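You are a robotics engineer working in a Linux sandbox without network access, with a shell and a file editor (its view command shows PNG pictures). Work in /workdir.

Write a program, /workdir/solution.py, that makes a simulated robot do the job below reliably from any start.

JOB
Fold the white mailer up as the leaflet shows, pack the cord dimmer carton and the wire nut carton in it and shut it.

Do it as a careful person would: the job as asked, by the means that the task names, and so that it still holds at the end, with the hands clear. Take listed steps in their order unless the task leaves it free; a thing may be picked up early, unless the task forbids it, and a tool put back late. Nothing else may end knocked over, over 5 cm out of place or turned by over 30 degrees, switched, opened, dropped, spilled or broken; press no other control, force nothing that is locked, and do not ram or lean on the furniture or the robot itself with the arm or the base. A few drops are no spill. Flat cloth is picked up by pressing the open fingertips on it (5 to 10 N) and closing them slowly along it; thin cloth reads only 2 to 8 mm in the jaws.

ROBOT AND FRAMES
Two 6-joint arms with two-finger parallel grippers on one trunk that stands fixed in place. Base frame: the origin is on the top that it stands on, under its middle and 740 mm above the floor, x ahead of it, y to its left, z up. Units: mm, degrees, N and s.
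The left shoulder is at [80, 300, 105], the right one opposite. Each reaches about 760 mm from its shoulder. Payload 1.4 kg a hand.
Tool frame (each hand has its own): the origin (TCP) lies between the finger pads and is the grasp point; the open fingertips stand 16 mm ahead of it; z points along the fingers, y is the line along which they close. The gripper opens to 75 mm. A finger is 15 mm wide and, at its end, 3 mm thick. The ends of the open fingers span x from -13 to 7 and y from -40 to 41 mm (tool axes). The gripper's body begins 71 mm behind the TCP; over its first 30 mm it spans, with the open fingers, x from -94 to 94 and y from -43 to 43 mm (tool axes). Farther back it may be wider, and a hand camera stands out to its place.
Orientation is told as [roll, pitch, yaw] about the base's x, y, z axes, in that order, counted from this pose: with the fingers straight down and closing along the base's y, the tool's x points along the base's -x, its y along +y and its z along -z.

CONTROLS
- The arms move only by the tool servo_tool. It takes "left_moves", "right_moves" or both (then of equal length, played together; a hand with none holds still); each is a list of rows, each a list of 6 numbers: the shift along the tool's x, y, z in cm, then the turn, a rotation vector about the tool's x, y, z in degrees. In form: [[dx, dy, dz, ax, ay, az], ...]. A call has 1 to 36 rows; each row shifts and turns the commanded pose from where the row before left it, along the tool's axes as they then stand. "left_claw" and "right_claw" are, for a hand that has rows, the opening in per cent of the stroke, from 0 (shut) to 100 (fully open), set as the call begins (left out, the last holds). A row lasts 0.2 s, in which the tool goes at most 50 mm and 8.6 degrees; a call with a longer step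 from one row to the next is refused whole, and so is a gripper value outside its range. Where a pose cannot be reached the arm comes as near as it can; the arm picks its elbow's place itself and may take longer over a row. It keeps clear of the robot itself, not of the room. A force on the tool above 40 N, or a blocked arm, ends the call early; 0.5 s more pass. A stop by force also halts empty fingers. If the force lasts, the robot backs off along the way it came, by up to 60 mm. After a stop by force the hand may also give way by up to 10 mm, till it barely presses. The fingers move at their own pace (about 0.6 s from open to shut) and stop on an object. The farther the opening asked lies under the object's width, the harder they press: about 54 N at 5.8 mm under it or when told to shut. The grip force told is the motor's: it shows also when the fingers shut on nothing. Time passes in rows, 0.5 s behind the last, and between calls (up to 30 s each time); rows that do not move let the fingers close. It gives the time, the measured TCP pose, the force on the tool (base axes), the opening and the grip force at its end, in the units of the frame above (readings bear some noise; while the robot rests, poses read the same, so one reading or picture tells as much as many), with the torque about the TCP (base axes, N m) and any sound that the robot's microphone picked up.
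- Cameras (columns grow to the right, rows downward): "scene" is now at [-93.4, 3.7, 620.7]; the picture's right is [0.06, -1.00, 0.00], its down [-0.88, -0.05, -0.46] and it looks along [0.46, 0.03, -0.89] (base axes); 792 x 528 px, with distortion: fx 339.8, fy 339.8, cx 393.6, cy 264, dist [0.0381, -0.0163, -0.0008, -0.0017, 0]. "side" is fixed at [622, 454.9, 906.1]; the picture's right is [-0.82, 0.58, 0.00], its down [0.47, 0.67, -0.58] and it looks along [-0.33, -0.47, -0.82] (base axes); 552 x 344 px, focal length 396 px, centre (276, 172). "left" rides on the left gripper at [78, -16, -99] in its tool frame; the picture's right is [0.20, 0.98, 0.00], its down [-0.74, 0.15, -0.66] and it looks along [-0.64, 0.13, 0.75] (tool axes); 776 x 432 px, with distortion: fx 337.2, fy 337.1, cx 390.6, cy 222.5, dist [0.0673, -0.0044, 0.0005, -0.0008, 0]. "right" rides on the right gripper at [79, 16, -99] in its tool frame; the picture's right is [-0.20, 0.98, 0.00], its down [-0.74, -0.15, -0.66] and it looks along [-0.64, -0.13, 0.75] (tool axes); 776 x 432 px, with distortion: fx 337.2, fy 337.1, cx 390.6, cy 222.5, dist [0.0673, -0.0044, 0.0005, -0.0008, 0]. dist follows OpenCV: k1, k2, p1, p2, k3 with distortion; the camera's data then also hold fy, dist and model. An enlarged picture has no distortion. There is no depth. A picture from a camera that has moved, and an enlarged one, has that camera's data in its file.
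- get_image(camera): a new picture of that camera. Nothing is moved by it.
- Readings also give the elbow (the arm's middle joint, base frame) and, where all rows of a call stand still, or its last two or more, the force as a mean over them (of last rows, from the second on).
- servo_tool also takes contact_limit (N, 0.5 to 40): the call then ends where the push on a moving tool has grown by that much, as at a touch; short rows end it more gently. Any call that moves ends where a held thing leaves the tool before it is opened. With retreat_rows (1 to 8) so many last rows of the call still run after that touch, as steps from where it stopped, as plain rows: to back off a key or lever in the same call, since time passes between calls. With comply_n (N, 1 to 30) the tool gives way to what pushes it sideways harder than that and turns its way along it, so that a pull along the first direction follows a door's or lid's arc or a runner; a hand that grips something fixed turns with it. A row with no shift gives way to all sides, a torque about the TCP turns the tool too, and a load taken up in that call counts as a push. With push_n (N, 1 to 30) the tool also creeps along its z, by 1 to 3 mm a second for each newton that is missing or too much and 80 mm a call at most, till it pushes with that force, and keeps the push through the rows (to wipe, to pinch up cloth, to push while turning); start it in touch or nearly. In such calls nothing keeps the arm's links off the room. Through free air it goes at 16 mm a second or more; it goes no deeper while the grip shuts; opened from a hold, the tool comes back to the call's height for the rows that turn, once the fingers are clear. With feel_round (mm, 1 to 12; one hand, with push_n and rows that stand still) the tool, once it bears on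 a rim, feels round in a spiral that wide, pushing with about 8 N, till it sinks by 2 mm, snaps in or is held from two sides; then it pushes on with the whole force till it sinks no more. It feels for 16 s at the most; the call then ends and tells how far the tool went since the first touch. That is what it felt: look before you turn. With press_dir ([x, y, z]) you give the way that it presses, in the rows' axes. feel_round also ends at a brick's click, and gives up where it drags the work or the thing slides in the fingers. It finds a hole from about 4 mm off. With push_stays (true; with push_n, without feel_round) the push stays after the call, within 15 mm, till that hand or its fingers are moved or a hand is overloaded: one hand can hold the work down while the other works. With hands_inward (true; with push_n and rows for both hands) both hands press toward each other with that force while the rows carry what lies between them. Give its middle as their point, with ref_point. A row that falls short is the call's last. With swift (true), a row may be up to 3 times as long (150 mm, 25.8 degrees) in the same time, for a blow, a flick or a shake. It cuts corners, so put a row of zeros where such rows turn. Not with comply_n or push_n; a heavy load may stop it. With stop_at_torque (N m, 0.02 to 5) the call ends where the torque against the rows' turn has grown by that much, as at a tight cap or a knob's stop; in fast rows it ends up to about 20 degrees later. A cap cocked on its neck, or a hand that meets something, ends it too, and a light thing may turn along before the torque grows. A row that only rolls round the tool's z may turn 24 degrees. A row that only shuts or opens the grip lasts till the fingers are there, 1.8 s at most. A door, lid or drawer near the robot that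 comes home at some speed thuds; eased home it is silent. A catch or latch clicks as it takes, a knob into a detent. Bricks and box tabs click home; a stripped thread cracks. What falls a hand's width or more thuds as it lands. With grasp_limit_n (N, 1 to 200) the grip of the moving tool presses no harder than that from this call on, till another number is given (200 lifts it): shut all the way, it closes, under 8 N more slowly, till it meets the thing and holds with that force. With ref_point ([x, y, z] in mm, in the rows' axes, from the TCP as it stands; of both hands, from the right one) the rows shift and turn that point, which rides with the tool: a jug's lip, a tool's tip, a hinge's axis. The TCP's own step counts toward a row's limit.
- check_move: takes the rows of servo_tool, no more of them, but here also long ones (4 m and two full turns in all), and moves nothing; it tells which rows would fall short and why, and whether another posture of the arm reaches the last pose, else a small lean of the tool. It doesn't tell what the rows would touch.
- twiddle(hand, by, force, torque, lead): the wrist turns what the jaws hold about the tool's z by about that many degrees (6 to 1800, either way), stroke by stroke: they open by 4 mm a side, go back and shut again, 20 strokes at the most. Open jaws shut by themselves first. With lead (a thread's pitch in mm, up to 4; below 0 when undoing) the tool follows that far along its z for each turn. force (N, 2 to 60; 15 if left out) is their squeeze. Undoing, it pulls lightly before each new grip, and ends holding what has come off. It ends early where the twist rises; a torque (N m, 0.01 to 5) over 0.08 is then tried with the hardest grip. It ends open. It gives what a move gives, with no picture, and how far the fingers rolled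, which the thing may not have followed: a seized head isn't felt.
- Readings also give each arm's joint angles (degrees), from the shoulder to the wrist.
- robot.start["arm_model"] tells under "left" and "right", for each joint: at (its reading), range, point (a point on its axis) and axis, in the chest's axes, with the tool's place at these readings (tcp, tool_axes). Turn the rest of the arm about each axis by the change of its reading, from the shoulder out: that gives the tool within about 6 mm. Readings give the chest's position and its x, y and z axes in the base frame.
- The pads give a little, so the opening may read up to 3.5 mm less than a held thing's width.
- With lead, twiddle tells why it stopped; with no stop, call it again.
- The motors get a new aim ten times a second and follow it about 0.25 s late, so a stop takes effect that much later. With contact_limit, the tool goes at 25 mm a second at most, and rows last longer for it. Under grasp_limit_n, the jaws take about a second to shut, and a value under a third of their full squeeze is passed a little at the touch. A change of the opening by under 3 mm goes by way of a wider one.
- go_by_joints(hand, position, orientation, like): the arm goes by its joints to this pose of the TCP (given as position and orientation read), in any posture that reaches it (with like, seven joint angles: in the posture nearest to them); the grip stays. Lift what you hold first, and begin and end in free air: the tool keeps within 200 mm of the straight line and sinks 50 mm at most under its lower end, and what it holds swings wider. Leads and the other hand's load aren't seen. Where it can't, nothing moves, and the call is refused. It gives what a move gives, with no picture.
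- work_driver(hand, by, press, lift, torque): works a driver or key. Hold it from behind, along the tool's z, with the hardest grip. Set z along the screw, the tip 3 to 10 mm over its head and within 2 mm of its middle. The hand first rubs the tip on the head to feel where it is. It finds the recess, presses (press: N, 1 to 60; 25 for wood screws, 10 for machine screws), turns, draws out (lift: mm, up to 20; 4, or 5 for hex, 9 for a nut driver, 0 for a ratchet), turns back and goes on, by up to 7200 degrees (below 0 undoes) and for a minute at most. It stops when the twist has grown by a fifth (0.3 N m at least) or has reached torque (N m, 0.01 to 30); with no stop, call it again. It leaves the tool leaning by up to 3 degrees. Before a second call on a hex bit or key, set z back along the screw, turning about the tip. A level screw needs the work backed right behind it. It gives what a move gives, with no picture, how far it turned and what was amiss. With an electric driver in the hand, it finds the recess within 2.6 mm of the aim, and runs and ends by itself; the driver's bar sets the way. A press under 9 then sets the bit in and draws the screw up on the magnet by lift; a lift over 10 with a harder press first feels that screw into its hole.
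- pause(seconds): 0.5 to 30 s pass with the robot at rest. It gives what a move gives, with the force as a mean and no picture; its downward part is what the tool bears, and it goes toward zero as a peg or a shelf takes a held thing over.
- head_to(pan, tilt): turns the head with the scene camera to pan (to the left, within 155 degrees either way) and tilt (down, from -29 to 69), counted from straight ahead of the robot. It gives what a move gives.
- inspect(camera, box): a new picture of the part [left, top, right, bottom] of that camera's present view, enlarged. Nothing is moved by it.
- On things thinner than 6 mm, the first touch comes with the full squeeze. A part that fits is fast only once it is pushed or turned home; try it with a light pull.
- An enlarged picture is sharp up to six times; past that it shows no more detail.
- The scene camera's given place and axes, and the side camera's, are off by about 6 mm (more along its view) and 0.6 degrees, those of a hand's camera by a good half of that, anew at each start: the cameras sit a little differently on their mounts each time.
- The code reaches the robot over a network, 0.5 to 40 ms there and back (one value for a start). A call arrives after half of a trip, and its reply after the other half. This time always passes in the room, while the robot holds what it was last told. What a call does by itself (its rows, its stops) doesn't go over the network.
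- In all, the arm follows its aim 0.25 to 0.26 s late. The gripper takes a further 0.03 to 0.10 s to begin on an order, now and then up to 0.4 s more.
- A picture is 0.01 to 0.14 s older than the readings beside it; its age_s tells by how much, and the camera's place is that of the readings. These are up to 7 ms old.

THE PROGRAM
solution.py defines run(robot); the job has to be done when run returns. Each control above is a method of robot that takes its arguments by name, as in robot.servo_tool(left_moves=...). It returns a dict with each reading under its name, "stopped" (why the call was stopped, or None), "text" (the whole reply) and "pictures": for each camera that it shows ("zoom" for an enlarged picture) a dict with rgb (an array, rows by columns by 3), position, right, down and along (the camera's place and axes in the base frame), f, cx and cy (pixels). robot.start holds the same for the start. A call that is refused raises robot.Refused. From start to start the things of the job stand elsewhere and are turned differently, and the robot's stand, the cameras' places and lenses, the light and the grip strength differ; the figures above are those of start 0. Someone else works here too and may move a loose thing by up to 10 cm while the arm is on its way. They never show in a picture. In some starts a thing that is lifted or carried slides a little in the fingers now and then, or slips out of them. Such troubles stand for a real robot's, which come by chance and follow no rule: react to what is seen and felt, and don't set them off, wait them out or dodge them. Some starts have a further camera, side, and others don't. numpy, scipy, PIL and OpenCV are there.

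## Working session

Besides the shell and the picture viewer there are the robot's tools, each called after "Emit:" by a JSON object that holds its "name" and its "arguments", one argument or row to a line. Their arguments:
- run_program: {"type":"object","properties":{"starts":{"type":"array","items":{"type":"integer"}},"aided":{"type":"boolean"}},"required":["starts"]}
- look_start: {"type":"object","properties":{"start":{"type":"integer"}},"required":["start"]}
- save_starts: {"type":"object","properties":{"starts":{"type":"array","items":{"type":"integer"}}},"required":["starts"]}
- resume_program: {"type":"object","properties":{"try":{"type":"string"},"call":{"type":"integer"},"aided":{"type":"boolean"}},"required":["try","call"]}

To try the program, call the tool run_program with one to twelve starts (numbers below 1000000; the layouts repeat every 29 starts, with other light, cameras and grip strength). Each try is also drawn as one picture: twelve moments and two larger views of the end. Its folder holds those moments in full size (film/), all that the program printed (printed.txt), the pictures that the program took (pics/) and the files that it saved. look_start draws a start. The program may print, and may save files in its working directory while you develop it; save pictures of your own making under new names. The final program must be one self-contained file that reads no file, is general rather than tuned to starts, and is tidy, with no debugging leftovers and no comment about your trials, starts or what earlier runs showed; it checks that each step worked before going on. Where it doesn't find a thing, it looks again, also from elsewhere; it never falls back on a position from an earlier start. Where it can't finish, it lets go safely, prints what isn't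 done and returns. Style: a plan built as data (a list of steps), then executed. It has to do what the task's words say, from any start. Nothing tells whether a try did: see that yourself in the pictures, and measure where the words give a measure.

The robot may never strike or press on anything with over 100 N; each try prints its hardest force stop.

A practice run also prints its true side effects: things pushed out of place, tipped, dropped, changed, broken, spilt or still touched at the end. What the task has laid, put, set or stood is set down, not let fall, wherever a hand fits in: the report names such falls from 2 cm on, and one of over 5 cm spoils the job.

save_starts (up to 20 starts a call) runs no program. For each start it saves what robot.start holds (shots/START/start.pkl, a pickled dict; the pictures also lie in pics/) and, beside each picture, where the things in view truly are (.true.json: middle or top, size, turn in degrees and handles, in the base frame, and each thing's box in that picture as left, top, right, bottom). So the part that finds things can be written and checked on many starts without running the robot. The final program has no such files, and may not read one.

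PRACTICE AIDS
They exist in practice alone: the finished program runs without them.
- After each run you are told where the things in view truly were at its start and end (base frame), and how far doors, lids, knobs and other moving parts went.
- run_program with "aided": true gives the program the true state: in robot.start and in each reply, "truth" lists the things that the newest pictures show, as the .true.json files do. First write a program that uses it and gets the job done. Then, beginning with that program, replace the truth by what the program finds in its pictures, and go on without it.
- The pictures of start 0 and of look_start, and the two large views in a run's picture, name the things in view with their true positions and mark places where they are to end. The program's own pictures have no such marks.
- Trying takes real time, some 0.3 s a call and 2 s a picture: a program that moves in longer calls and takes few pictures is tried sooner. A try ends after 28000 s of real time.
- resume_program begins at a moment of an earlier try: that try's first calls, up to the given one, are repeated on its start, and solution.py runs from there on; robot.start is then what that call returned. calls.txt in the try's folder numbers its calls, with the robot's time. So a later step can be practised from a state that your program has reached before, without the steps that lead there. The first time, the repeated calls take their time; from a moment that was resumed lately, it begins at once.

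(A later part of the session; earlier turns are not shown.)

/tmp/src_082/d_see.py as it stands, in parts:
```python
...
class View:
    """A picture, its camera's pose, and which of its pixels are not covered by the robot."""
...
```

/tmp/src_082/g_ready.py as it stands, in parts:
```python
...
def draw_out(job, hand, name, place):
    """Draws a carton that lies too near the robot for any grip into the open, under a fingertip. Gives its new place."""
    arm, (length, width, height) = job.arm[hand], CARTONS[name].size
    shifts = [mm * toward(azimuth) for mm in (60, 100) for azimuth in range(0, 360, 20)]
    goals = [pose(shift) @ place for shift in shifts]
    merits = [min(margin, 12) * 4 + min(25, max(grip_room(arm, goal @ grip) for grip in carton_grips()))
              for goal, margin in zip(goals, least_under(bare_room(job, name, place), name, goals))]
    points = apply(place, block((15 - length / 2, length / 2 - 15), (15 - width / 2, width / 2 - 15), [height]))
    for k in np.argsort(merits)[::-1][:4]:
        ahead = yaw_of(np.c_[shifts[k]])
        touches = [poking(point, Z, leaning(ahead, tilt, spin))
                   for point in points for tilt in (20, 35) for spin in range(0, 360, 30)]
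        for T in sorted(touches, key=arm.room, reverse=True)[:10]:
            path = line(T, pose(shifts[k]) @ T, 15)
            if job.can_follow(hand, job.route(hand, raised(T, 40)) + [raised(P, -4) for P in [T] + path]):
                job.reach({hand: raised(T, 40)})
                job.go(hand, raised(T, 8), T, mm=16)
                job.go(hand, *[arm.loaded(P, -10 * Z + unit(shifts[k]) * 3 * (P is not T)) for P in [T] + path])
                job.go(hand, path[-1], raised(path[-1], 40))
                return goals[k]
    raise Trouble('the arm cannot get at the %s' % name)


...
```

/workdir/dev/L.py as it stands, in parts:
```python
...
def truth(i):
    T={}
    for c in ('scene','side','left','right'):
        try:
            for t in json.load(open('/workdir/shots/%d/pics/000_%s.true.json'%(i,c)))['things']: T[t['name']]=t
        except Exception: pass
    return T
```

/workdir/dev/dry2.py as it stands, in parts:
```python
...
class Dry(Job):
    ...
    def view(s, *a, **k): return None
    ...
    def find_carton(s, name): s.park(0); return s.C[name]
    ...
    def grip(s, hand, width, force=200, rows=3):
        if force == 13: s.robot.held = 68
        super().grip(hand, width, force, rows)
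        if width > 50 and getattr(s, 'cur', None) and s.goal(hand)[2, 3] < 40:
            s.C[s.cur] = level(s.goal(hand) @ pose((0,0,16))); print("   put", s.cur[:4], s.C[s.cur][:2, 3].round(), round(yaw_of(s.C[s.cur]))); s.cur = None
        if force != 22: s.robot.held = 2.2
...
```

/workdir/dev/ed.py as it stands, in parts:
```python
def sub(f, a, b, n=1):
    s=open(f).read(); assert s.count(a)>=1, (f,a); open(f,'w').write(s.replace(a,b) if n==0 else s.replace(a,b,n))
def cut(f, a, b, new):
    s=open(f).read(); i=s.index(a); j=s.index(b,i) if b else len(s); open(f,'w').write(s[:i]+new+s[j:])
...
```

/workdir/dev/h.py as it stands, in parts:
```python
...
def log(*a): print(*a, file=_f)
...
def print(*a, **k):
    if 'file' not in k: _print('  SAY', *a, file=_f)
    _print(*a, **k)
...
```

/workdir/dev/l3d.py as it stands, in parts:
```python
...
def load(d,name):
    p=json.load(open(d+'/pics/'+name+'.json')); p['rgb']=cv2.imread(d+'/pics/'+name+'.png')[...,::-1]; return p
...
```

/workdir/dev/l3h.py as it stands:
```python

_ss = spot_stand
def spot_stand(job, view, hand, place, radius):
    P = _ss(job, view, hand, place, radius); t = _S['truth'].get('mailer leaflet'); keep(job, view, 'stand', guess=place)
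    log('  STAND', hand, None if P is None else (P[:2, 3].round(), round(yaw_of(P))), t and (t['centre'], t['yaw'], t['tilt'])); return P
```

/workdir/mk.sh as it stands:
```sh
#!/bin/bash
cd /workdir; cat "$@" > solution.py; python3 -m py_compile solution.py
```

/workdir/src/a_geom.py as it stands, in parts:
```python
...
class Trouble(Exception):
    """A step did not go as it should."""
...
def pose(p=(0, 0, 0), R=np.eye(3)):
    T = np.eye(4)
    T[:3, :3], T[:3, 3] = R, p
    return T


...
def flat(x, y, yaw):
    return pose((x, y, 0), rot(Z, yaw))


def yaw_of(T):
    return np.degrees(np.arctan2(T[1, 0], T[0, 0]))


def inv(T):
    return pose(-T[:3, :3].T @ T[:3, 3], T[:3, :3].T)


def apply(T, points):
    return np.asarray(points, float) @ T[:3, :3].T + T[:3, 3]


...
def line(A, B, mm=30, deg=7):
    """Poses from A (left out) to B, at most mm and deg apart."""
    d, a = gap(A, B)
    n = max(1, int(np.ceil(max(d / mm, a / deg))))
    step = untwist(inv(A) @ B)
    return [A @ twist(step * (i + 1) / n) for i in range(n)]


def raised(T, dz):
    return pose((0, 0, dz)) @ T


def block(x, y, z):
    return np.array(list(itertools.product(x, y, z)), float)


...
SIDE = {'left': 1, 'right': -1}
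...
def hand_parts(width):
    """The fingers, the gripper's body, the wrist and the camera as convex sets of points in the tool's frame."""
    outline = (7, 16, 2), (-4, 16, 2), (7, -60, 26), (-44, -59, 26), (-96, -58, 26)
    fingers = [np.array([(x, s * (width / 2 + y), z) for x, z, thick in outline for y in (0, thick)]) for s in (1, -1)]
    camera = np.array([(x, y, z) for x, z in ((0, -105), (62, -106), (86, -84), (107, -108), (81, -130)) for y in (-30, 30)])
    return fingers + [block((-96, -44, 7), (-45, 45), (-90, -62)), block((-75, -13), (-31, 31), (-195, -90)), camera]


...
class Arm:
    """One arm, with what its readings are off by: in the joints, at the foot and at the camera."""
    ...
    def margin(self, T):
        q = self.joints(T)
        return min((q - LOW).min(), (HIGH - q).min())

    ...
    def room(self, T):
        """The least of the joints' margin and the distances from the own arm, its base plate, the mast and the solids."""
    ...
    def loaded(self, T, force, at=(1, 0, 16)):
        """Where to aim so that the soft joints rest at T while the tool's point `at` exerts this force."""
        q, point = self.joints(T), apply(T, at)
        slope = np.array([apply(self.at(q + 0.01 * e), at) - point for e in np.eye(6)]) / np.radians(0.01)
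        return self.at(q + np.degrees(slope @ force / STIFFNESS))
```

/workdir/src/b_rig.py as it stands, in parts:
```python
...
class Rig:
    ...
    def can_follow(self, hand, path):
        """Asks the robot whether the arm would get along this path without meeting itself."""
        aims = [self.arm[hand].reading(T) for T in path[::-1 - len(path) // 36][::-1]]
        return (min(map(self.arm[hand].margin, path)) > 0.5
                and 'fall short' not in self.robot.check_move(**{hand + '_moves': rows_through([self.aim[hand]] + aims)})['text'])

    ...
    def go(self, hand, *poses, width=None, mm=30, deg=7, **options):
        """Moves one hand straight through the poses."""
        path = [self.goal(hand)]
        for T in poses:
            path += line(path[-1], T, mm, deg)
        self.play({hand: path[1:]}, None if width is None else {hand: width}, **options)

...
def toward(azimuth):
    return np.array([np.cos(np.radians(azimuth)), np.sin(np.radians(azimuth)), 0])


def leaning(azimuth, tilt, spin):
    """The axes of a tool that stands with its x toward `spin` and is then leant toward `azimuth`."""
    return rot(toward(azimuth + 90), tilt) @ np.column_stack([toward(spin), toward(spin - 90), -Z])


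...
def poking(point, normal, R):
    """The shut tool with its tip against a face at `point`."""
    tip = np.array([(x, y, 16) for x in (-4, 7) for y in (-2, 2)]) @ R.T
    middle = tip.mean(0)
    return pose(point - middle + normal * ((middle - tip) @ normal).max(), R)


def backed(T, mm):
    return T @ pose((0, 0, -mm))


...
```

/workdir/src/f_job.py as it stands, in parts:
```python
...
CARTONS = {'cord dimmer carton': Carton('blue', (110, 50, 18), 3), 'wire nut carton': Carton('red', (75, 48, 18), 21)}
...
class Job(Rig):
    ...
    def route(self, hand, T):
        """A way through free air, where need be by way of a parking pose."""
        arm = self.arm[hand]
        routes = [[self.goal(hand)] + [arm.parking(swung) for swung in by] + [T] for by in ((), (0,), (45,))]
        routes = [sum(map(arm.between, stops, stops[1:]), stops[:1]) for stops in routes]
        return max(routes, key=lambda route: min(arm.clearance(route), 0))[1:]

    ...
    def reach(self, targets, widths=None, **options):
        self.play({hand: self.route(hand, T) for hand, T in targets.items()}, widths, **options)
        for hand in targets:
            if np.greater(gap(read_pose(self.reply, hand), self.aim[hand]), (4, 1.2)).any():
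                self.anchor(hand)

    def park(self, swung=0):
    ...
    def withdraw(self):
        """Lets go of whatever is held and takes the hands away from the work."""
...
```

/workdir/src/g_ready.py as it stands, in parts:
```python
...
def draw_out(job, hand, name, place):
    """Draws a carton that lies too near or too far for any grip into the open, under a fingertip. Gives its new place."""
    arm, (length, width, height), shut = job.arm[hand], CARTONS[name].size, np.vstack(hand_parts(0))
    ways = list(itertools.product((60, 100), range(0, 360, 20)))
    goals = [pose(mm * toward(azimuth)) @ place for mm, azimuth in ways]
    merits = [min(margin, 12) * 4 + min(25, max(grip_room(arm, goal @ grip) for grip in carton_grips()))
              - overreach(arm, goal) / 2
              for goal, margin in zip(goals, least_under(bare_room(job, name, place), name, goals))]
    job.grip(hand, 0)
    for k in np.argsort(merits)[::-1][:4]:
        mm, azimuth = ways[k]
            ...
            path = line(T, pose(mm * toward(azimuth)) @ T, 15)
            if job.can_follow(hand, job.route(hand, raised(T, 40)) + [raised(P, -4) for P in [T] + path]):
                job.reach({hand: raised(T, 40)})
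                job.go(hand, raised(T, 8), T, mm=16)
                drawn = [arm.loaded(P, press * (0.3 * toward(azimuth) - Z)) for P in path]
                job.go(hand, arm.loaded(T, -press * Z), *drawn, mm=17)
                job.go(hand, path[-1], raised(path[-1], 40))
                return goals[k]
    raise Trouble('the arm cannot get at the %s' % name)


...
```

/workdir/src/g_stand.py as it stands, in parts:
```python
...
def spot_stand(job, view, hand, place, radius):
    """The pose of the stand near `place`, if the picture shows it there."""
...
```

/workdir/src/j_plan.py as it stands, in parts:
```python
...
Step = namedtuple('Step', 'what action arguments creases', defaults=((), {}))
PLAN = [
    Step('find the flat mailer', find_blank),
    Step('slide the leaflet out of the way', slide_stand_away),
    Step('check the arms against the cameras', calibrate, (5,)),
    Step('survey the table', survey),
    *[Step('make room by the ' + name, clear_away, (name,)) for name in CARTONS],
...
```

```bash
cd /workdir && grep -B8 -A6 "passed its limit" runs/096_start17/log.txt | cut -c1-220 | head -50;  grep -B6 -A3 "passed its limit" runs/096_start119/log.txt | cut -c1-220 | head -40; grep -n "arm.loaded(T, -press" -B3 -A3 runs/096_start{27,12,17,14}/log.txt | cut -c1-200
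```

```text
  LOOK cpu1.0 box(236.9 75.8 -19.5) err(0.0 -0.0 0.0) 
 111.3 job.reach({h: raised(job.box @ T, 50)  l [ -1 180  53] lag[-1  0  0] F1 w29.5 r [   1 -119   55] lag[ 1 -1  2] F1 w29.8 M(250 75 2 -20 t0) 
 113.1 job.go_both({h: raised(job.box @ T, 8) l [ -1 181  13] lag[-1  1  2] F1 w29.5 r [   0 -120   13] lag[ 0 -2  2] F1 w29.8 M(250 75 2 -20 t0) 
 114.0 job.go_both({h: raised(job.box @ T, -3 l [ -1 181   3] lag[-1  1  3] F10 w29.5 r [   0 -118    4] lag[0 0 5] F9 w29.8 M(250 75 2 -20 t0) 
 115.4 job.steer({h: [raised(K @ T, -sink[h]) l [ -7 177   2] lag[9 9 4] F21 w29.0 r [   9 -123    5] lag[-20   4   7] F21 w28.9 M(252 73 2 -19 t0) 
 116.7 job.steer({h: [raised(K @ T, -sink[h]) l [-24 151   1] lag[21 15  3] F26 w28.8 r [  62 -139    4] lag[-26  -1   7] F26 w28.8 M(269 46 2 -6 t0) 
 118.0 job.steer({h: [raised(K @ T, -sink[h]) l [-45 115   1] lag[29 15  3] F22 w29.3 r [ 107 -147    5] lag[-25 -11   7] F21 w28.9 M(278 22 2 7 t0) 
 119.7 job.steer({h: [raised(K @ T, -sink[h]) l [-63  82   0] lag[30 16  2] F30 w29.7 r [ 139 -143    5] lag[-26 -18   7] F22 w28.9 M(286 9 2 18 t0) 
   TEXT stopped in row 2 (left hand): the force on the tool passed its limit at 40 N (the readings are from after the stop); the commanded pose is now the measured one
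   TEXT stopped in row 6 (left hand): the force on the tool passed its limit at 45 N (the readings are from after the stop); the commanded pose is now the measured one
 122.5 job.steer({h: [raised(K @ T, -sink[h]) l [-63  68   4] lag[0 0 0] F21 w29.5 r [ 152 -141    7] lag[0 0 0] F4 w29.7 M(294 4 2 24 t0) 
 123.4 self.go(hand, T, width=max(self.width( l [-61  65   5] lag[ 2 -3  0] F19 w37.3 M(294 4 2 24 t0) 
 124.9 self.go(hand, next((way for way in way l [-77  60  69] lag[-4  0 -4] F1 w37.5 M(294 4 2 24 t0) 
 126.2 self.go(hand, T, width=max(self.width( r [ 152 -143    7] lag[-1 -2  1] F6 w37.5 M(295 4 2 24 t0) 
 127.7 self.go(hand, next((way for way in way r [ 159 -132   73] lag[ 1  3 -3] F1 w37.7 M(295 4 2 25 t0) 
 130.7 self.park()                            l [-47 223 143] lag[-3  0 -7] F1 w37.5 r [ 158 -342  145] lag[ 1  1 -5] F1 w37.7 M(295 4 2 25 t0) 
 131.5 ANCHOR                                 l [-44 222 150] lag[0 0 0] F1 w37.5 M(295 4 2 25 t0) 
 132.2 ANCHOR                                 r [ 157 -342  150] lag[0 1 0] F1 w37.7 M(295 4 2 25 t0) 
  SAY draw the blank between the hands: stopped in row 6 (left hand): the force on the tool passed its limit at 45 N (the readings are from after the stop); the commanded pose is now the measured one; trying again
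 138.3 self.park(45)                          l [226 217 151] lag[1 2 1] F1 w37.5 r [ 360 -671  150] lag[1 1 0] F1 w37.7 M(295 4 2 25 t0) 
  LOOK cpu8.2 box(282.7 4.7 24.7) err(0.0 0.0 0.0) 
  LOOK cpu1.1 box(282.7 4.7 24.7) err(0.0 0.0 0.0) 
 146.3 job.reach({h: raised(job.box @ T, 50)  l [  1 119  52] lag[ 1  1 -1] F1 w30.5 r [ -84 -108   54] lag[1 0 1] F2 w29.7 M(295 4 2 25 t0) 
 148.4 job.go_both({h: raised(job.box @ T, 8) l [  0 120  11] lag[0 2 0] F0 w30.5 r [ -85 -108   13] lag[0 0 2] F1 w29.7 M(295 4 2 25 t0) 
 149.3 job.go_both({h: raised(job.box @ T, -3 l [  0 120   3] lag[0 2 3] F16 w30.2 r [ -86 -108    4] lag[-1  0  4] F13 w29.6 M(295 4 2 25 t0) 
  LOOK cpu2.2 box(318.7 -14.8 8.7) err(0.0 0.0 0.0) 
 194.4 job.reach({h: raised(job.box @ T, 50)  l [  0 180  53] lag[0 0 0] F2 w29.6 r [ -81 -108   55] lag[4 0 2] F2 w30.2 M(320 -15 2 9 t0) 
 195.2 ANCHOR                                 r [ -85 -108   53] lag[0 0 0] F2 w30.2 M(320 -15 2 9 t0) 
 197.1 job.go_both({h: raised(job.box @ T, 8) l [ -1 181  12] lag[-1  1  1] F1 w29.6 r [ -85 -109   11] lag[ 0 -1  0] F1 w30.2 M(320 -15 2 9 t0) 
 198.0 job.go_both({h: raised(job.box @ T, -3 l [  0 181   3] lag[0 1 4] F12 w29.6 r [ -85 -109    2] lag[ 0 -1  3] F13 w30.2 M(320 -15 2 9 t0) 
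 199.3 job.steer({h: [raised(K @ T, -sink[h]) l [ -9 184   2] lag[30 -2  4] F23 w29.8 r [ -87 -111    3] lag[-4  0  4] F11 w30.0 M(319 -15 2 10 t0) 
   TEXT stopped in row 4 (left hand): the force on the tool passed its limit at 40 N (the readings are from after the stop); the commanded pose is now the measured one
   TEXT stopped in row 5 (left hand): the force on the tool passed its limit at 41 N (the readings are from after the stop); the commanded pose is now the measured one
 202.7 job.steer({h: [raised(K @ T, -sink[h]) l [-72 177   5] lag[0 0 0] F19 w29.6 r [ -88 -118    4] lag[0 0 0] F1 w30.2 M(298 -13 2 20 t0) 
 203.6 self.go(hand, T, width=max(self.width( l [-71 174   6] lag[ 1 -3  0] F19 w37.4 M(298 -13 2 20 t0) 
 205.1 self.go(hand, next((way for way in way l [-90 182  69] lag[-4  2 -5] F2 w37.6 M(298 -13 2 20 t0) 
 205.8 self.go(hand, T, width=max(self.width( r [ -87 -119    3] lag[ 0 -1  0] F1 w38.2 M(298 -12 2 20 t0) 
 207.3 self.go(hand, next((way for way in way r [ -83 -116   72] lag[ 1  1 -2] F1 w38.2 M(298 -12 2 20 t0) 
 210.5 self.park()                            l [ -5 321 146] lag[-4  2 -4] F1 w37.6 r [ -91 -274  149] lag[ 0  0 -1] F1 w38.2 M(298 -12 2 20 t0) 
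 211.2 ANCHOR                                 l [ -1 319 149] lag[ 0  0 -1] F1 w37.6 M(298 -12 2 20 t0) 
  SAY draw the blank between the hands: stopped in row 5 (left hand): the force on the tool passed its limit at 41 N (the readings are from after the stop); the commanded pose is now the measured one; trying again
  LOOK cpu1.0 box(295.9 -11.4 19.5) err(-0.0 0.0 0.0) 
  LOOK cpu1.0 box(295.9 -11.4 19.5) err(-0.0 -0.0 0.0) 
 216.7 job.reach({h: raised(job.box @ T, 50)  l [ -1 118  54] lag[-1  0  1] F0 w29.6 r [ -82 -108   52] lag[ 3  0 -1] F1 w30.2 M(298 -12 2 20 t0) 
```

```bash
cd /workdir && cat > dev/stop.py <<'E'
def friction(job):
    name, hand = 'cord dimmer carton', 'right'; arm = job.arm[hand]; shut = np.vstack(hand_parts(0))
    def where():
        job.view(); t = _S['truth'][name]; return np.r_[t['centre'][:2], t['yaw'], t['tilt']]
    place = job.find_carton(name); job.grip(hand, 0); w0 = where(); K = place @ inv(flat(*w0[:3]))
    for tilt, roll, press in ((50, 0, 10), (42, 105, 12), (50, 45, 10), (35, -105, 10), (50, 90, 14), (45, 0, 7), (50, -90, 10), (35, 0, 10), (50, 20, 10)):
        a = where(); place = K @ flat(*a[:3]); az = yaw_of(pose(R=np.eye(3))) + np.degrees(np.arctan2(*(arm.foot - place[:3, 3])[1::-1]))
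        point = min(apply(place, [(-35, 0, 18), (35, 0, 18)]), key=lambda p: np.linalg.norm(p - arm.foot))
        T = poking(point, Z, leaning(az, tilt, az + roll))
        log('VARIANT', tilt, roll, press, 'room', round(arm.room(T)), 'low', apply(T, shut)[:, 2].min().round())
        if min(arm.room(T), arm.room(backed(T, 45))) < 1: continue
        path = line(T, pose(22 * toward(az)) @ T, 11)
        try:
            job.reach({hand: backed(T, 45)}); job.go(hand, backed(T, 12), T, mm=16)
            job.go(hand, arm.loaded(T, -press * Z), mm=10)
            job.go(hand, *[arm.loaded(P, press * (0.3 * toward(az) - Z)) for P in path], mm=11)
            job.go(hand, path[-1], backed(path[-1], 45))
            job.park()
        except Trouble as e: log('RESULT trouble', e); job.withdraw()
        log('RESULT', tilt, roll, press, where() - a)
PLAN[:] = PLAN[:3] + [Step('friction', friction)]
E
./mk.sh src/*.py dev/h.py dev/l3h.py dev/stop.py
```

```text
(no output)
```

Emit:
{"name": "run_program", "arguments": {
  "starts": [3,119],
  "aided": true
}}

```text
start 3: the program ran to its end; ended at 196 s after 130 calls; force stops 0; side effects: none; picture: runs/097_start3/film.png
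truly, at the start (base frame, mm): white mailer middle [398.0, -248.0, 2.0], turned -4.0 degrees; cord dimmer carton middle [732.0, -126.0, 9.0], turned -37.0 degrees; white mailer inside top [398.0, -244.0, 3.0], turned -4.0 degrees; wire nut carton middle [155.0, -43.0, 9.0], turned 110.0 degrees; white mailer front wall middle [393.0, -330.0, 2.0], turned to 0.0 degrees (shut 90.0, open 0.0); mailer leaflet middle [431.0, 191.0, 133.0], turned 13.0 degrees; white mailer right front ear middle [500.0, -336.0, 2.0], turned to -0.0 degrees (shut 90.0, open 0.0); white mailer left front ear middle [286.0, -322.0, 2.0], turned to -0.0 degrees (shut 90.0, open 0.0); white mailer right outer wall middle [518.0, -255.0, 2.0], turned to -0.0 degrees (shut 90.0, open 0.0); white mailer back wall middle [404.0, -165.0, 2.0], turned to -0.0 degrees (shut 90.0, open 0.0); white mailer left outer wall middle [278.0, -240.0, 2.0], turned to -0.0 degrees (shut 90.0, open 0.0); white mailer right wall top middle [553.0, -258.0, 2.0], turned to -0.0 degrees (shut 90.0, open 0.0); white mailer left wall top middle [244.0, -238.0, 2.0], turned to -0.0 degrees (shut 90.0, open 0.0); white mailer right back ear middle [511.0, -173.0, 2.0], turned to 0.0 degrees (shut 90.0, open 0.0); white mailer left back ear middle [296.0, -159.0, 2.0], turned to 0.0 degrees (shut 90.0, open 0.0); white mailer right inner wall middle [587.0, -260.0, 2.0], turned to -0.0 degrees (shut 90.0, open 0.0)
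truly, at the end (base frame, mm): white mailer middle [398.0, -248.0, 2.0], turned -4.0 degrees; cord dimmer carton middle [640.0, -156.0, 9.0], turned -37.0 degrees; white mailer inside top [398.0, -244.0, 3.0], turned -4.0 degrees; wire nut carton middle [155.0, -43.0, 9.0], turned 110.0 degrees; white mailer left front ear middle [286.0, -322.0, 2.0], turned to -0.0 degrees (shut 90.0, open 0.0); white mailer left outer wall middle [278.0, -240.0, 2.0], turned to -0.0 degrees (shut 90.0, open 0.0); white mailer left wall top middle [244.0, -238.0, 2.0], turned to -0.0 degrees (shut 90.0, open 0.0); white mailer left inner wall middle [210.0, -235.0, 2.0], turned to -0.0 degrees (shut 90.0, open 0.0); white mailer front wall middle [393.0, -330.0, 2.0], turned to 0.0 degrees (shut 90.0, open 0.0); white mailer left back ear middle [296.0, -159.0, 2.0], turned to 0.0 degrees (shut 90.0, open 0.0); white mailer back wall middle [404.0, -165.0, 2.0], turned to -0.0 degrees (shut 90.0, open 0.0); white mailer left lid wing middle [309.0, -77.0, 2.0], turned to 0.0 degrees (shut 90.0, open 0.0); white mailer right front ear middle [500.0, -336.0, 2.0], turned to -0.0 degrees (shut 90.0, open 0.0); white mailer right outer wall middle [518.0, -255.0, 2.0], turned to -0.0 degrees (shut 90.0, open 0.0); white mailer lid middle [409.0, -84.0, 2.0], turned to -0.0 degrees (shut 90.0, open 0.0); white mailer right back ear middle [511.0, -173.0, 2.0], turned to 0.0 degrees (shut 90.0, open 0.0)
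truly, parts that move: white mailer front wall turns from 90 (shut) to 0 (open) degrees: 0 at the start, 0 to 0 on the way, 0 at the end; white mailer right front ear turns from 90 (shut) to 0 (open) degrees: -0 at the start, -0 to -0 on the way, -0 at the end; white mailer left front ear turns from 90 (shut) to 0 (open) degrees: -0 at the start, -0 to -0 on the way, -0 at the end; white mailer right outer wall turns from 90 (shut) to 0 (open) degrees: -0 at the start, -0 to -0 on the way, -0 at the end; white mailer back wall turns from 90 (shut) to 0 (open) degrees: -0 at the start, -0 to -0 on the way, -0 at the end; white mailer left outer wall turns from 90 (shut) to 0 (open) degrees: -0 at the start, -0 to -0 on the way, -0 at the end; white mailer right wall top turns from 90 (shut) to 0 (open) degrees: -0 at the start, -0 to -0 on the way, -0 at the end; white mailer left wall top turns from 90 (shut) to 0 (open) degrees: -0 at the start, -0 to -0 on the way, -0 at the end
The mailer is folded, packed and shut.

start 119: the program ran to its end; ended at 198 s after 137 calls; force stops 0; side effects: none; picture: runs/097_start119/film.png
truly, at the start (base frame, mm): white mailer middle [398.0, -248.0, 2.0], turned -4.0 degrees; cord dimmer carton middle [732.0, -126.0, 9.0], turned -37.0 degrees; white mailer inside top [398.0, -244.0, 3.0], turned -4.0 degrees; wire nut carton middle [155.0, -43.0, 9.0], turned 110.0 degrees; white mailer front wall middle [393.0, -330.0, 2.0], turned to 0.0 degrees (shut 90.0, open 0.0); mailer leaflet middle [431.0, 191.0, 133.0], turned 13.0 degrees; white mailer right front ear middle [500.0, -336.0, 2.0], turned to -0.0 degrees (shut 90.0, open 0.0); white mailer left front ear middle [286.0, -322.0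, 2.0], turned to -0.0 degrees (shut 90.0, open 0.0); white mailer right outer wall middle [518.0, -255.0, 2.0], turned to -0.0 degrees (shut 90.0, open 0.0); white mailer back wall middle [404.0, -165.0, 2.0], turned to -0.0 degrees (shut 90.0, open 0.0); white mailer left outer wall middle [278.0, -240.0, 2.0], turned to -0.0 degrees (shut 90.0, open 0.0); white mailer right wall top middle [553.0, -258.0, 2.0], turned to -0.0 degrees (shut 90.0, open 0.0); white mailer left wall top middle [244.0, -238.0, 2.0], turned to -0.0 degrees (shut 90.0, open 0.0); white mailer right back ear middle [511.0, -173.0, 2.0], turned to 0.0 degrees (shut 90.0, open 0.0); white mailer left back ear middle [296.0, -159.0, 2.0], turned to 0.0 degrees (shut 90.0, open 0.0); white mailer right inner wall middle [587.0, -260.0, 2.0], turned to -0.0 degrees (shut 90.0, open 0.0)
truly, at the end (base frame, mm): white mailer middle [398.0, -248.0, 2.0], turned -4.0 degrees; cord dimmer carton middle [651.0, -150.0, 9.0], turned -38.0 degrees; white mailer inside top [398.0, -244.0, 3.0], turned -4.0 degrees; wire nut carton middle [155.0, -43.0, 9.0], turned 110.0 degrees; white mailer left front ear middle [286.0, -322.0, 2.0], turned to -0.0 degrees (shut 90.0, open 0.0); white mailer left outer wall middle [278.0, -240.0, 2.0], turned to -0.0 degrees (shut 90.0, open 0.0); white mailer left wall top middle [244.0, -238.0, 2.0], turned to -0.0 degrees (shut 90.0, open 0.0); white mailer left inner wall middle [210.0, -235.0, 2.0], turned to -0.0 degrees (shut 90.0, open 0.0); white mailer front wall middle [393.0, -330.0, 2.0], turned to 0.0 degrees (shut 90.0, open 0.0); white mailer left back ear middle [296.0, -159.0, 2.0], turned to 0.0 degrees (shut 90.0, open 0.0); white mailer back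 wall middle [404.0, -165.0, 2.0], turned to -0.0 degrees (shut 90.0, open 0.0); white mailer left lid wing middle [309.0, -77.0, 2.0], turned to 0.0 degrees (shut 90.0, open 0.0); white mailer right front ear middle [500.0, -336.0, 2.0], turned to -0.0 degrees (shut 90.0, open 0.0); white mailer right outer wall middle [518.0, -255.0, 2.0], turned to -0.0 degrees (shut 90.0, open 0.0); white mailer lid middle [409.0, -84.0, 2.0], turned to -0.0 degrees (shut 90.0, open 0.0); white mailer right back ear middle [511.0, -173.0, 2.0], turned to 0.0 degrees (shut 90.0, open 0.0)
truly, parts that move: white mailer front wall turns from 90 (shut) to 0 (open) degrees: 0 at the start, 0 to 0 on the way, 0 at the end; white mailer right front ear turns from 90 (shut) to 0 (open) degrees: -0 at the start, -0 to -0 on the way, -0 at the end; white mailer left front ear turns from 90 (shut) to 0 (open) degrees: -0 at the start, -0 to -0 on the way, -0 at the end; white mailer right outer wall turns from 90 (shut) to 0 (open) degrees: -0 at the start, -0 to -0 on the way, -0 at the end; white mailer back wall turns from 90 (shut) to 0 (open) degrees: -0 at the start, -0 to -0 on the way, -0 at the end; white mailer left outer wall turns from 90 (shut) to 0 (open) degrees: -0 at the start, -0 to -0 on the way, -0 at the end; white mailer right wall top turns from 90 (shut) to 0 (open) degrees: -0 at the start, -0 to -0 on the way, -0 at the end; white mailer left wall top turns from 90 (shut) to 0 (open) degrees: -0 at the start, -0 to -0 on the way, -0 at the end
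The mailer is folded, packed and shut.
```

```bash
cd /workdir; for r in 097_start3 097_start119; do echo "== $r"; grep -v "TEXT hardest" runs/$r/log.txt | sed -n '/friction/,$p' | grep -v "job.park\|job.reach\|ANCHOR\|path.-1" | cut -c1-120; done
```

```text
== 097_start3
STEP 3 friction t=81.3
  84.9 self.park(swung)                       r [  58 -129  149] lag[ 2 -2 -1] F1 w75.0 M(398 -248 2 -94 t0) 
  SPOT scene cord (array([ 729., -137.,    0.]), -37) (array([ 735., -132.,    9.]), -37.0)
  86.7 place = job.find_carton(name); job.gri r [  58 -129  149] lag[ 1 -2 -1] F2 w0.0 M(398 -248 2 -94 t0) 
VARIANT 50 0 10 room 21 low 18.0
   MOVED mailer leaflet [557.0, 196.0, 133.0] [786.0, 202.0, 133.0] -1.0 0
  92.7 job.go(hand, arm.loaded(T, -press * Z) r [-157  286   19] lag[-9 25 30] F9 w0.0 M(398 -248 2 -94 t0) 
  94.1 job.go(hand, *[arm.loaded(P, press * ( r [-150  263   17] lag[-12  33  34] F11 w0.0 M(398 -248 2 -94 t0) 
RESULT 50 0 10 [0. 0. 0. 0.]
VARIANT 42 105 12 room 21 low 18.0
 104.7 job.go(hand, arm.loaded(T, -press * Z) r [-160  286   15] lag[-12  32  39] F12 w0.0 M(398 -248 2 -94 t0) 
   MOVED cord dimmer carton [731.0, -127.0, 9.0] [712.0, -135.0, 9.0] -37.0 0
 106.2 job.go(hand, *[arm.loaded(P, press * ( r [-152  266   14] lag[-17  43  45] F12 w0.0 M(398 -248 2 -94 t0) 
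RESULT 42 105 12 [-21.  -9.   0.   0.]
VARIANT 50 45 10 room 38 low 18.0
 116.5 job.go(hand, arm.loaded(T, -press * Z) r [-149  266   19] lag[-9 26 31] F9 w0.0 M(398 -248 2 -94 t0) 
 117.9 job.go(hand, *[arm.loaded(P, press * ( r [-138  244   17] lag[-9 33 36] F11 w0.0 M(398 -248 2 -94 t0) 
RESULT 50 45 10 [1. 0. 0. 0.]
VARIANT 35 -105 10 room 12 low 18.0
 129.8 job.go(hand, arm.loaded(T, -press * Z) r [-145  269   17] lag[-11  25  29] F10 w0.0 M(398 -248 2 -94 t0) 
   MOVED cord dimmer carton [712.0, -135.0, 9.0] [693.0, -139.0, 9.0] -36.0 0
 131.4 job.go(hand, *[arm.loaded(P, press * ( r [-140  248   16] lag[-14  36  34] F10 w0.0 M(398 -248 2 -94 t0) 
RESULT 35 -105 10 [-20.  -4.   1.   0.]
VARIANT 50 90 14 room 36 low 18.0
 143.6 job.go(hand, arm.loaded(T, -press * Z) r [-142  246   12] lag[-12  38  47] F14 w0.0 M(398 -248 2 -94 t0) 
   MOVED cord dimmer carton [692.0, -139.0, 9.0] [674.0, -147.0, 9.0] -36.0 0
 145.0 job.go(hand, *[arm.loaded(P, press * ( r [-135  227   12] lag[-19  50  54] F14 w0.0 M(398 -248 2 -94 t0) 
RESULT 50 90 14 [-18.  -8.   0.   0.]
VARIANT 45 0 7 room 42 low 18.0
 154.5 job.go(hand, arm.loaded(T, -press * Z) r [-131  232   20] lag[-5 17 18] F4 w0.0 M(398 -248 2 -94 t0) 
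   MOVED cord dimmer carton [674.0, -147.0, 9.0] [657.0, -152.0, 9.0] -35.0 0
 155.9 job.go(hand, *[arm.loaded(P, press * ( r [-126  212   20] lag[-9 26 22] F7 w0.0 M(398 -248 2 -94 t0) 
RESULT 45 0 7 [-17.  -5.   1.   0.]
VARIANT 50 -90 10 room 27 low 18.0
 167.2 job.go(hand, arm.loaded(T, -press * Z) r [-123  213   15] lag[-10  26  35] F10 w0.0 M(398 -248 2 -94 t0) 
 168.5 job.go(hand, *[arm.loaded(P, press * ( r [-118  191   15] lag[-13  33  41] F11 w0.0 M(398 -248 2 -94 t0) 
RESULT 50 -90 10 [0. 1. 0. 0.]
VARIANT 35 0 10 room 28 low 18.0
 179.6 job.go(hand, arm.loaded(T, -press * Z) r [-126  214   19] lag[-7 20 18] F8 w0.0 M(398 -248 2 -94 t0) 
   MOVED cord dimmer carton [657.0, -151.0, 9.0] [639.0, -157.0, 9.0] -35.0 0
 180.9 job.go(hand, *[arm.loaded(P, press * ( r [-119  194   18] lag[-11  34  21] F10 w0.0 M(398 -248 2 -94 t0) 
RESULT 35 0 10 [-19.  -6.   0.   0.]
VARIANT 50 20 10 room 65 low 18.0
 190.4 job.go(hand, arm.loaded(T, -press * Z) r [-118  194   19] lag[-8 26 27] F8 w0.0 M(398 -248 2 -94 t0) 
 191.8 job.go(hand, *[arm.loaded(P, press * ( r [-109  169   17] lag[-9 31 31] F9 w0.0 M(398 -248 2 -94 t0) 
RESULT 50 20 10 [ 2.  1. -2.  0.]
  SAY The mailer is folded, packed and shut.
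== 097_start119
STEP 3 friction t=86.4
  89.8 self.park(swung)                       r [  61 -132  150] lag[0 1 0] F1 w75.0 M(398 -248 2 -94 t0) 
  SPOT scene cord (array([ 732., -131.,    0.]), -36) (array([ 739., -122.,    9.]), -37.0)
  91.6 place = job.find_carton(name); job.gri r [  61 -131  150] lag[0 2 0] F1 w0.0 M(398 -248 2 -94 t0) 
VARIANT 50 0 10 room 20 low 18.0
   MOVED mailer leaflet [688.0, 200.0, 133.0] [773.0, 200.0, 133.0] -2.0 0
  97.5 job.go(hand, arm.loaded(T, -press * Z) r [-152  283   16] lag[-8 23 27] F8 w0.0 M(398 -248 2 -94 t0) 
  98.8 job.go(hand, *[arm.loaded(P, press * ( r [-145  261   15] lag[-11  32  32] F11 w0.0 M(398 -248 2 -94 t0) 
RESULT 50 0 10 [0. 0. 0. 0.]
VARIANT 42 105 12 room 21 low 18.0
 109.2 job.go(hand, arm.loaded(T, -press * Z) r [-155  283   12] lag[-11  31  36] F11 w0.0 M(398 -248 2 -94 t0) 
   MOVED cord dimmer carton [731.0, -127.0, 9.0] [713.0, -134.0, 9.0] -37.0 0
 110.5 job.go(hand, *[arm.loaded(P, press * ( r [-147  263   12] lag[-16  43  43] F11 w0.0 M(398 -248 2 -94 t0) 
RESULT 42 105 12 [-20.  -8.   0.   0.]
VARIANT 50 45 10 room 37 low 18.0
 120.6 job.go(hand, arm.loaded(T, -press * Z) r [-144  265   15] lag[-7 25 28] F8 w0.0 M(398 -248 2 -94 t0) 
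 121.9 job.go(hand, *[arm.loaded(P, press * ( r [-132  241   12] lag[-6 31 31] F9 w0.0 M(398 -248 2 -94 t0) 
RESULT 50 45 10 [ 0.  1. -1.  0.]
VARIANT 35 -105 10 room 12 low 18.0
 133.6 job.go(hand, arm.loaded(T, -press * Z) r [-144  268   15] lag[-11  25  27] F9 w0.0 M(398 -248 2 -94 t0) 
   MOVED cord dimmer carton [711.0, -134.0, 9.0] [691.0, -138.0, 9.0] -37.0 0
 135.1 job.go(hand, *[arm.loaded(P, press * ( r [-137  247   13] lag[-13  36  31] F9 w0.0 M(398 -248 2 -94 t0) 
RESULT 35 -105 10 [-22.  -6.   1.   0.]
VARIANT 50 90 14 room 36 low 18.0
 147.0 job.go(hand, arm.loaded(T, -press * Z) r [-137  242   10] lag[-11  38  45] F13 w0.0 M(398 -248 2 -94 t0) 
 148.3 job.go(hand, *[arm.loaded(P, press * ( r [-125  220    9] lag[-13  47  52] F15 w0.0 M(398 -248 2 -94 t0) 
RESULT 50 90 14 [0. 0. 0. 0.]
VARIANT 45 0 7 room 33 low 18.0
 157.7 job.go(hand, arm.loaded(T, -press * Z) r [-137  245   19] lag[-6 16 16] F8 w0.0 M(398 -248 2 -94 t0) 
   MOVED cord dimmer carton [690.0, -139.0, 9.0] [670.0, -144.0, 9.0] -36.0 0
 159.0 job.go(hand, *[arm.loaded(P, press * ( r [-131  224   18] lag[-9 24 20] F7 w0.0 M(398 -248 2 -94 t0) 
RESULT 45 0 7 [-20.  -5.   1.   0.]
VARIANT 50 -90 10 room 27 low 18.0
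 170.1 job.go(hand, arm.loaded(T, -press * Z) r [-128  224   12] lag[-10  25  33] F8 w0.0 M(398 -248 2 -94 t0) 
 171.4 job.go(hand, *[arm.loaded(P, press * ( r [-122  201   12] lag[-12  32  38] F10 w0.0 M(398 -248 2 -94 t0) 
RESULT 50 -90 10 [0. 0. 0. 0.]
VARIANT 35 0 10 room 19 low 18.0
 182.3 job.go(hand, arm.loaded(T, -press * Z) r [-130  227   17] lag[-7 21 16] F10 w0.0 M(398 -248 2 -94 t0) 
   MOVED cord dimmer carton [670.0, -144.0, 9.0] [649.0, -151.0, 9.0] -36.0 0
 183.8 job.go(hand, *[arm.loaded(P, press * ( r [-123  203   17] lag[-11  31  20] F9 w0.0 M(398 -248 2 -94 t0) 
RESULT 35 0 10 [-22.  -7.   0.   0.]
VARIANT 50 20 10 room 61 low 18.0
 193.2 job.go(hand, arm.loaded(T, -press * Z) r [-121  202   17] lag[-8 25 25] F10 w0.0 M(398 -248 2 -94 t0) 
 194.5 job.go(hand, *[arm.loaded(P, press * ( r [-112  180   15] lag[-9 33 29] F12 w0.0 M(398 -248 2 -94 t0) 
RESULT 50 20 10 [ 3.  1. -2.  0.]
  SAY The mailer is folded, packed and shut.
```

```bash
cd /workdir && python3 - <<'E'
exec(open('dev/ed.py').read())
cut(G,'    job.grip(hand, 0)\n    for k in np.argsort(merits)','    raise Trouble(\'the arm cannot get at','''    points = apply(place, np.vstack([block((20 - length / 2, length / 2 - 20), [0], [height]),
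                                     block((15 - length / 2, length / 2 - 15), (15 - width / 2, width / 2 - 15), [height])]))
    job.grip(hand, 0)
    for k in np.argsort(merits)[::-1][:4]:
        mm, azimuth = ways[k]
        touches = [poking(point, Z, leaning(azimuth, tilt, spin))
                   for point in points for tilt in (20, 35, 40) for spin in range(0, 360, 30)]
        for T in sorted(touches, key=lambda T: -min(arm.room(T), 12))[:10]:
            path = line(T, pose(mm * toward(azimuth)) @ T, 15)
            if job.can_follow(hand, job.route(hand, backed(T, 48)) + [raised(P, -4) for P in [T] + path]):
                job.reach({hand: backed(T, 48)})
                job.go(hand, backed(T, 10), T, mm=16)
                job.go(hand, arm.loaded(T, -10 * Z), *[arm.loaded(P, 3 * toward(azimuth) - 10 * Z) for P in path], mm=17)
                job.go(hand, path[-1], backed(path[-1], 48))
                return goals[k]
''')
sub(G,"arm, (length, width, height), shut = job.arm[hand], CARTONS[name].size, np.vstack(hand_parts(0))","arm, (length, width, height) = job.arm[hand], CARTONS[name].size")
E
sed -n '/^def overreach/,/^def by_nearness/p' src/g_ready.py; sed -n '/^def bring_back/,/^def /p' src/h_fold.py; sed -n '/^def pack(/,/^def /p' src/i_shut.py
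cat > dev/l3r.py <<'E'
exec(open('/workdir/dev/L.py').read())
arm=Arm('right'); rng=np.random.default_rng(0); shut=np.vstack(hand_parts(0))
for n in range(8):
    place=flat(732+rng.normal(0,7),-126+rng.normal(0,7),-37); length,width,height=110,50,18
    P=np.vstack([block((20 - length / 2, length / 2 - 20), [0], [height]),block((15 - length / 2, length / 2 - 15), (15 - width / 2, width / 2 - 15), [height])])
    t=[(poking(apply(place,p),Z,leaning(200,tilt,spin)),p,tilt,spin) for p in P for tilt in (20,35,40) for spin in range(0,360,30)]
    T,*o=sorted(t,key=lambda t:-min(arm.room(t[0]),12))[0]
    print(place[:2,3],o,round(arm.room(T)),round(arm.room(backed(T,48))),round(arm.margin(arm.loaded(T,-10*Z))),apply(T,shut)[:,2].min())
class J: box=flat(250,50,0); angles=Counter()
for d in sorted(glob.glob('/workdir/shots/*'),key=lambda d:int(d.split('/')[-1])):
    i=int(d.split('/')[-1]); s=pickle.load(open(d+'/start.pkl','rb')); v=View(s['pictures']['scene'],s); t=truth(i)['white mailer']; J.box=flat(*t['centre'][:2],t['yaw']-90)
    r=[spot_stand(J,v,h,flat(420,240,0),200) for h in SIDE]
    print(i,[None if P is None else P[:2,3].round() for P in r],end=' ')
E
python3 dev/l3r.py; python3 dev/dry5.py 2>&1 | grep -i "drawn\|put\|FAIL"
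```

```text
def overreach(arm, place):
    return max(np.linalg.norm(place[:3, 3] - arm.foot) - EASY_REACH, 0)


def draw_out(job, hand, name, place):
    """Draws a carton that lies too near or too far for any grip into the open, under a fingertip. Gives its new place."""
    arm, (length, width, height) = job.arm[hand], CARTONS[name].size
    ways = list(itertools.product((60, 100), range(0, 360, 20)))
    goals = [pose(mm * toward(azimuth)) @ place for mm, azimuth in ways]
    merits = [min(margin, 12) * 4 + min(25, max(grip_room(arm, goal @ grip) for grip in carton_grips()))
              - overreach(arm, goal) / 2
              for goal, margin in zip(goals, least_under(bare_room(job, name, place), name, goals))]
    points = apply(place, np.vstack([block((20 - length / 2, length / 2 - 20), [0], [height]),
                                     block((15 - length / 2, length / 2 - 15), (15 - width / 2, width / 2 - 15), [height])]))
    job.grip(hand, 0)
    for k in np.argsort(merits)[::-1][:4]:
        mm, azimuth = ways[k]
        touches = [poking(point, Z, leaning(azimuth, tilt, spin))
                   for point in points for tilt in (20, 35, 40) for spin in range(0, 360, 30)]
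        for T in sorted(touches, key=lambda T: -min(arm.room(T), 12))[:10]:
            path = line(T, pose(mm * toward(azimuth)) @ T, 15)
            if job.can_follow(hand, job.route(hand, backed(T, 48)) + [raised(P, -4) for P in [T] + path]):
                job.reach({hand: backed(T, 48)})
                job.go(hand, backed(T, 10), T, mm=16)
                job.go(hand, arm.loaded(T, -10 * Z), *[arm.loaded(P, 3 * toward(azimuth) - 10 * Z) for P in path], mm=17)
                job.go(hand, path[-1], backed(path[-1], 48))
                return goals[k]
    raise Trouble('the arm cannot get at the %s' % name)


def by_nearness(place):
def bring_back(job):
    """Brings the turned box back if it has strayed. Once its side walls stand, it may lie nearer the table's edge."""
    if job.angles['front'] < 78 or job.angles['lid'] > 20:
        return
    (mm, degrees), border = gap(job.box, job.home), 35 if job.angles['right inner'] > 60 else 47
    if degrees < 60 and (mm > 25 or degrees > 6 or job.box[0, 3] > job.table_edge - border):
        slide_home(job, aside=130)
        job.park()
        job.look()


# ---------------------------------------------------------------- ears
# From here on, poses are given for the left hand at the turned box; Job.on mirrors them for the right one.

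def panel(name, angles):
def pack(job, name):
    """Lifts a carton over the side wall and sets it down inside."""
    if packed(job, name):
        return
    hand, height = fetch(job, name), CARTONS[name].level
    inside, over, beside, low = (job.on(hand, tool(point, Y)) for point in (
        (-2, 0, height + 5), (-12, 0, 87), (-12, 250, 87), (-12, 250, 30)))
    try:
        job.confirm()
        job.go(hand, beside, over, raised(inside, 45 - height), strict=True)
        job.lower(hand, raised(inside, -1))
    except Trouble:
        if job.width(hand) > 30:
            job.go(hand, *([over, beside] if gap(job.now(hand), low)[0] > 80 else []), low, raised(low, -26))
        raise
    job.grip(hand, job.width(hand) + 6)
    job.go(hand, raised(inside, 45 - height), over, beside)
    job.park()
    job.look()
    if not packed(job, name):
        raise Trouble('the %s is not seen in the box' % name)


# ---------------------------------------------------------------- the lid

@contextmanager
def wall_held(job, hand, approach, width):
[ 732.88 -126.92] [array([-35.,   0.,  18.]), 40, 90] 15 15 16 18.0
[ 736.48 -125.27] [array([-35.,   0.,  18.]), 40, 90] 14 15 16 18.0
[ 728.25 -123.47] [array([-35.,   0.,  18.]), 40, 90] 14 15 15 18.0
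[ 741.13 -119.37] [array([-40., -10.,  18.]), 40, 90] 14 15 16 18.0
[ 727.07 -134.86] [array([-35.,   0.,  18.]), 40, 90] 15 15 16 18.0
[ 727.64 -125.71] [array([-35.,   0.,  18.]), 40, 90] 14 15 16 18.0
[ 715.72 -127.53] [array([-35.,   0.,  18.]), 35, 90] 15 15 16 18.0
[ 723.28 -131.13] [array([-35.,   0.,  18.]), 40, 90] 15 15 16 18.0
0 [None, None] 1 [None, None] 2 [None, None] 3 [array([433., 189.]), None] 4 [None, None] 5 [None, None] 6 [None, None] 7 [None, None] 8 [None, None] 9 [None, None] 10 [None, None] 11 [None, None] 12 [None, None] 13 [None, None] 14 [None, None] 15 [None, None] 16 [None, None] 17 [None, None] 18 [None, None] 19 [None, None] 20 [None, None] 21 [None, None] 22 [None, None] 23 [None, None] 24 [None, None] 25 [None, None] 26 [None, None] 27 [None, None] 28 [None, None] 64 [None, None] 65 [None, None] 67 [None, None] 77 [None, None] 84 [None, None] 93 [None, None] 94 [None, None] 96 [None, None] 106 [None, None] 113 [None, None] 122 [None, None] 123 [None, None] 125 [None, None] 135 [None, None] 142 [None, None] 151 [None, None] 152 [None, None] 154 [None, None] 164 [None, None] 171 [None, None]    put wire [190. 289.] 120
   drawn [ 638. -160.]
   drawn [ 538. -160.]
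   put cord [ 441. -310.] 180
   put cord [ 273. -266.] 90
   put cord [283. -29.] -90
```

```bash
cd /workdir && cat mk.sh && ./mk.sh src/*.py && head -22 solution.py && grep -n "dbg\|log(\|truth\|open(" solution.py; python3 -m pyflakes solution.py 2>&1 | head; python3 -c "
import importlib.util as u; s=u.spec_from_file_location('s','solution.py'); m=u.module_from_spec(s); s.loader.exec_module(m); print(len(m.PLAN))"; cp solution.py bak/solution_098.py; rm -rf bak/src_098; cp -r src bak/src_098
```

```text
#!/bin/bash
cd /workdir; cat "$@" > solution.py; python3 -m py_compile solution.py
import itertools
import re
from collections import Counter, namedtuple
from contextlib import contextmanager, suppress
from functools import cached_property

import cv2
import numpy as np
from scipy.optimize import least_squares
from scipy.spatial import ConvexHull
from scipy.spatial.distance import cdist
from scipy.spatial.transform import Rotation


class Trouble(Exception):
    """A step did not go as it should."""


class Stuck(Exception):
    """The job cannot go on."""


499:        (red, green, blue), self.tone = np.moveaxis(smooth, -1, 0), np.log(smooth + 50)
python3.13: No module named pyflakes
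30
```

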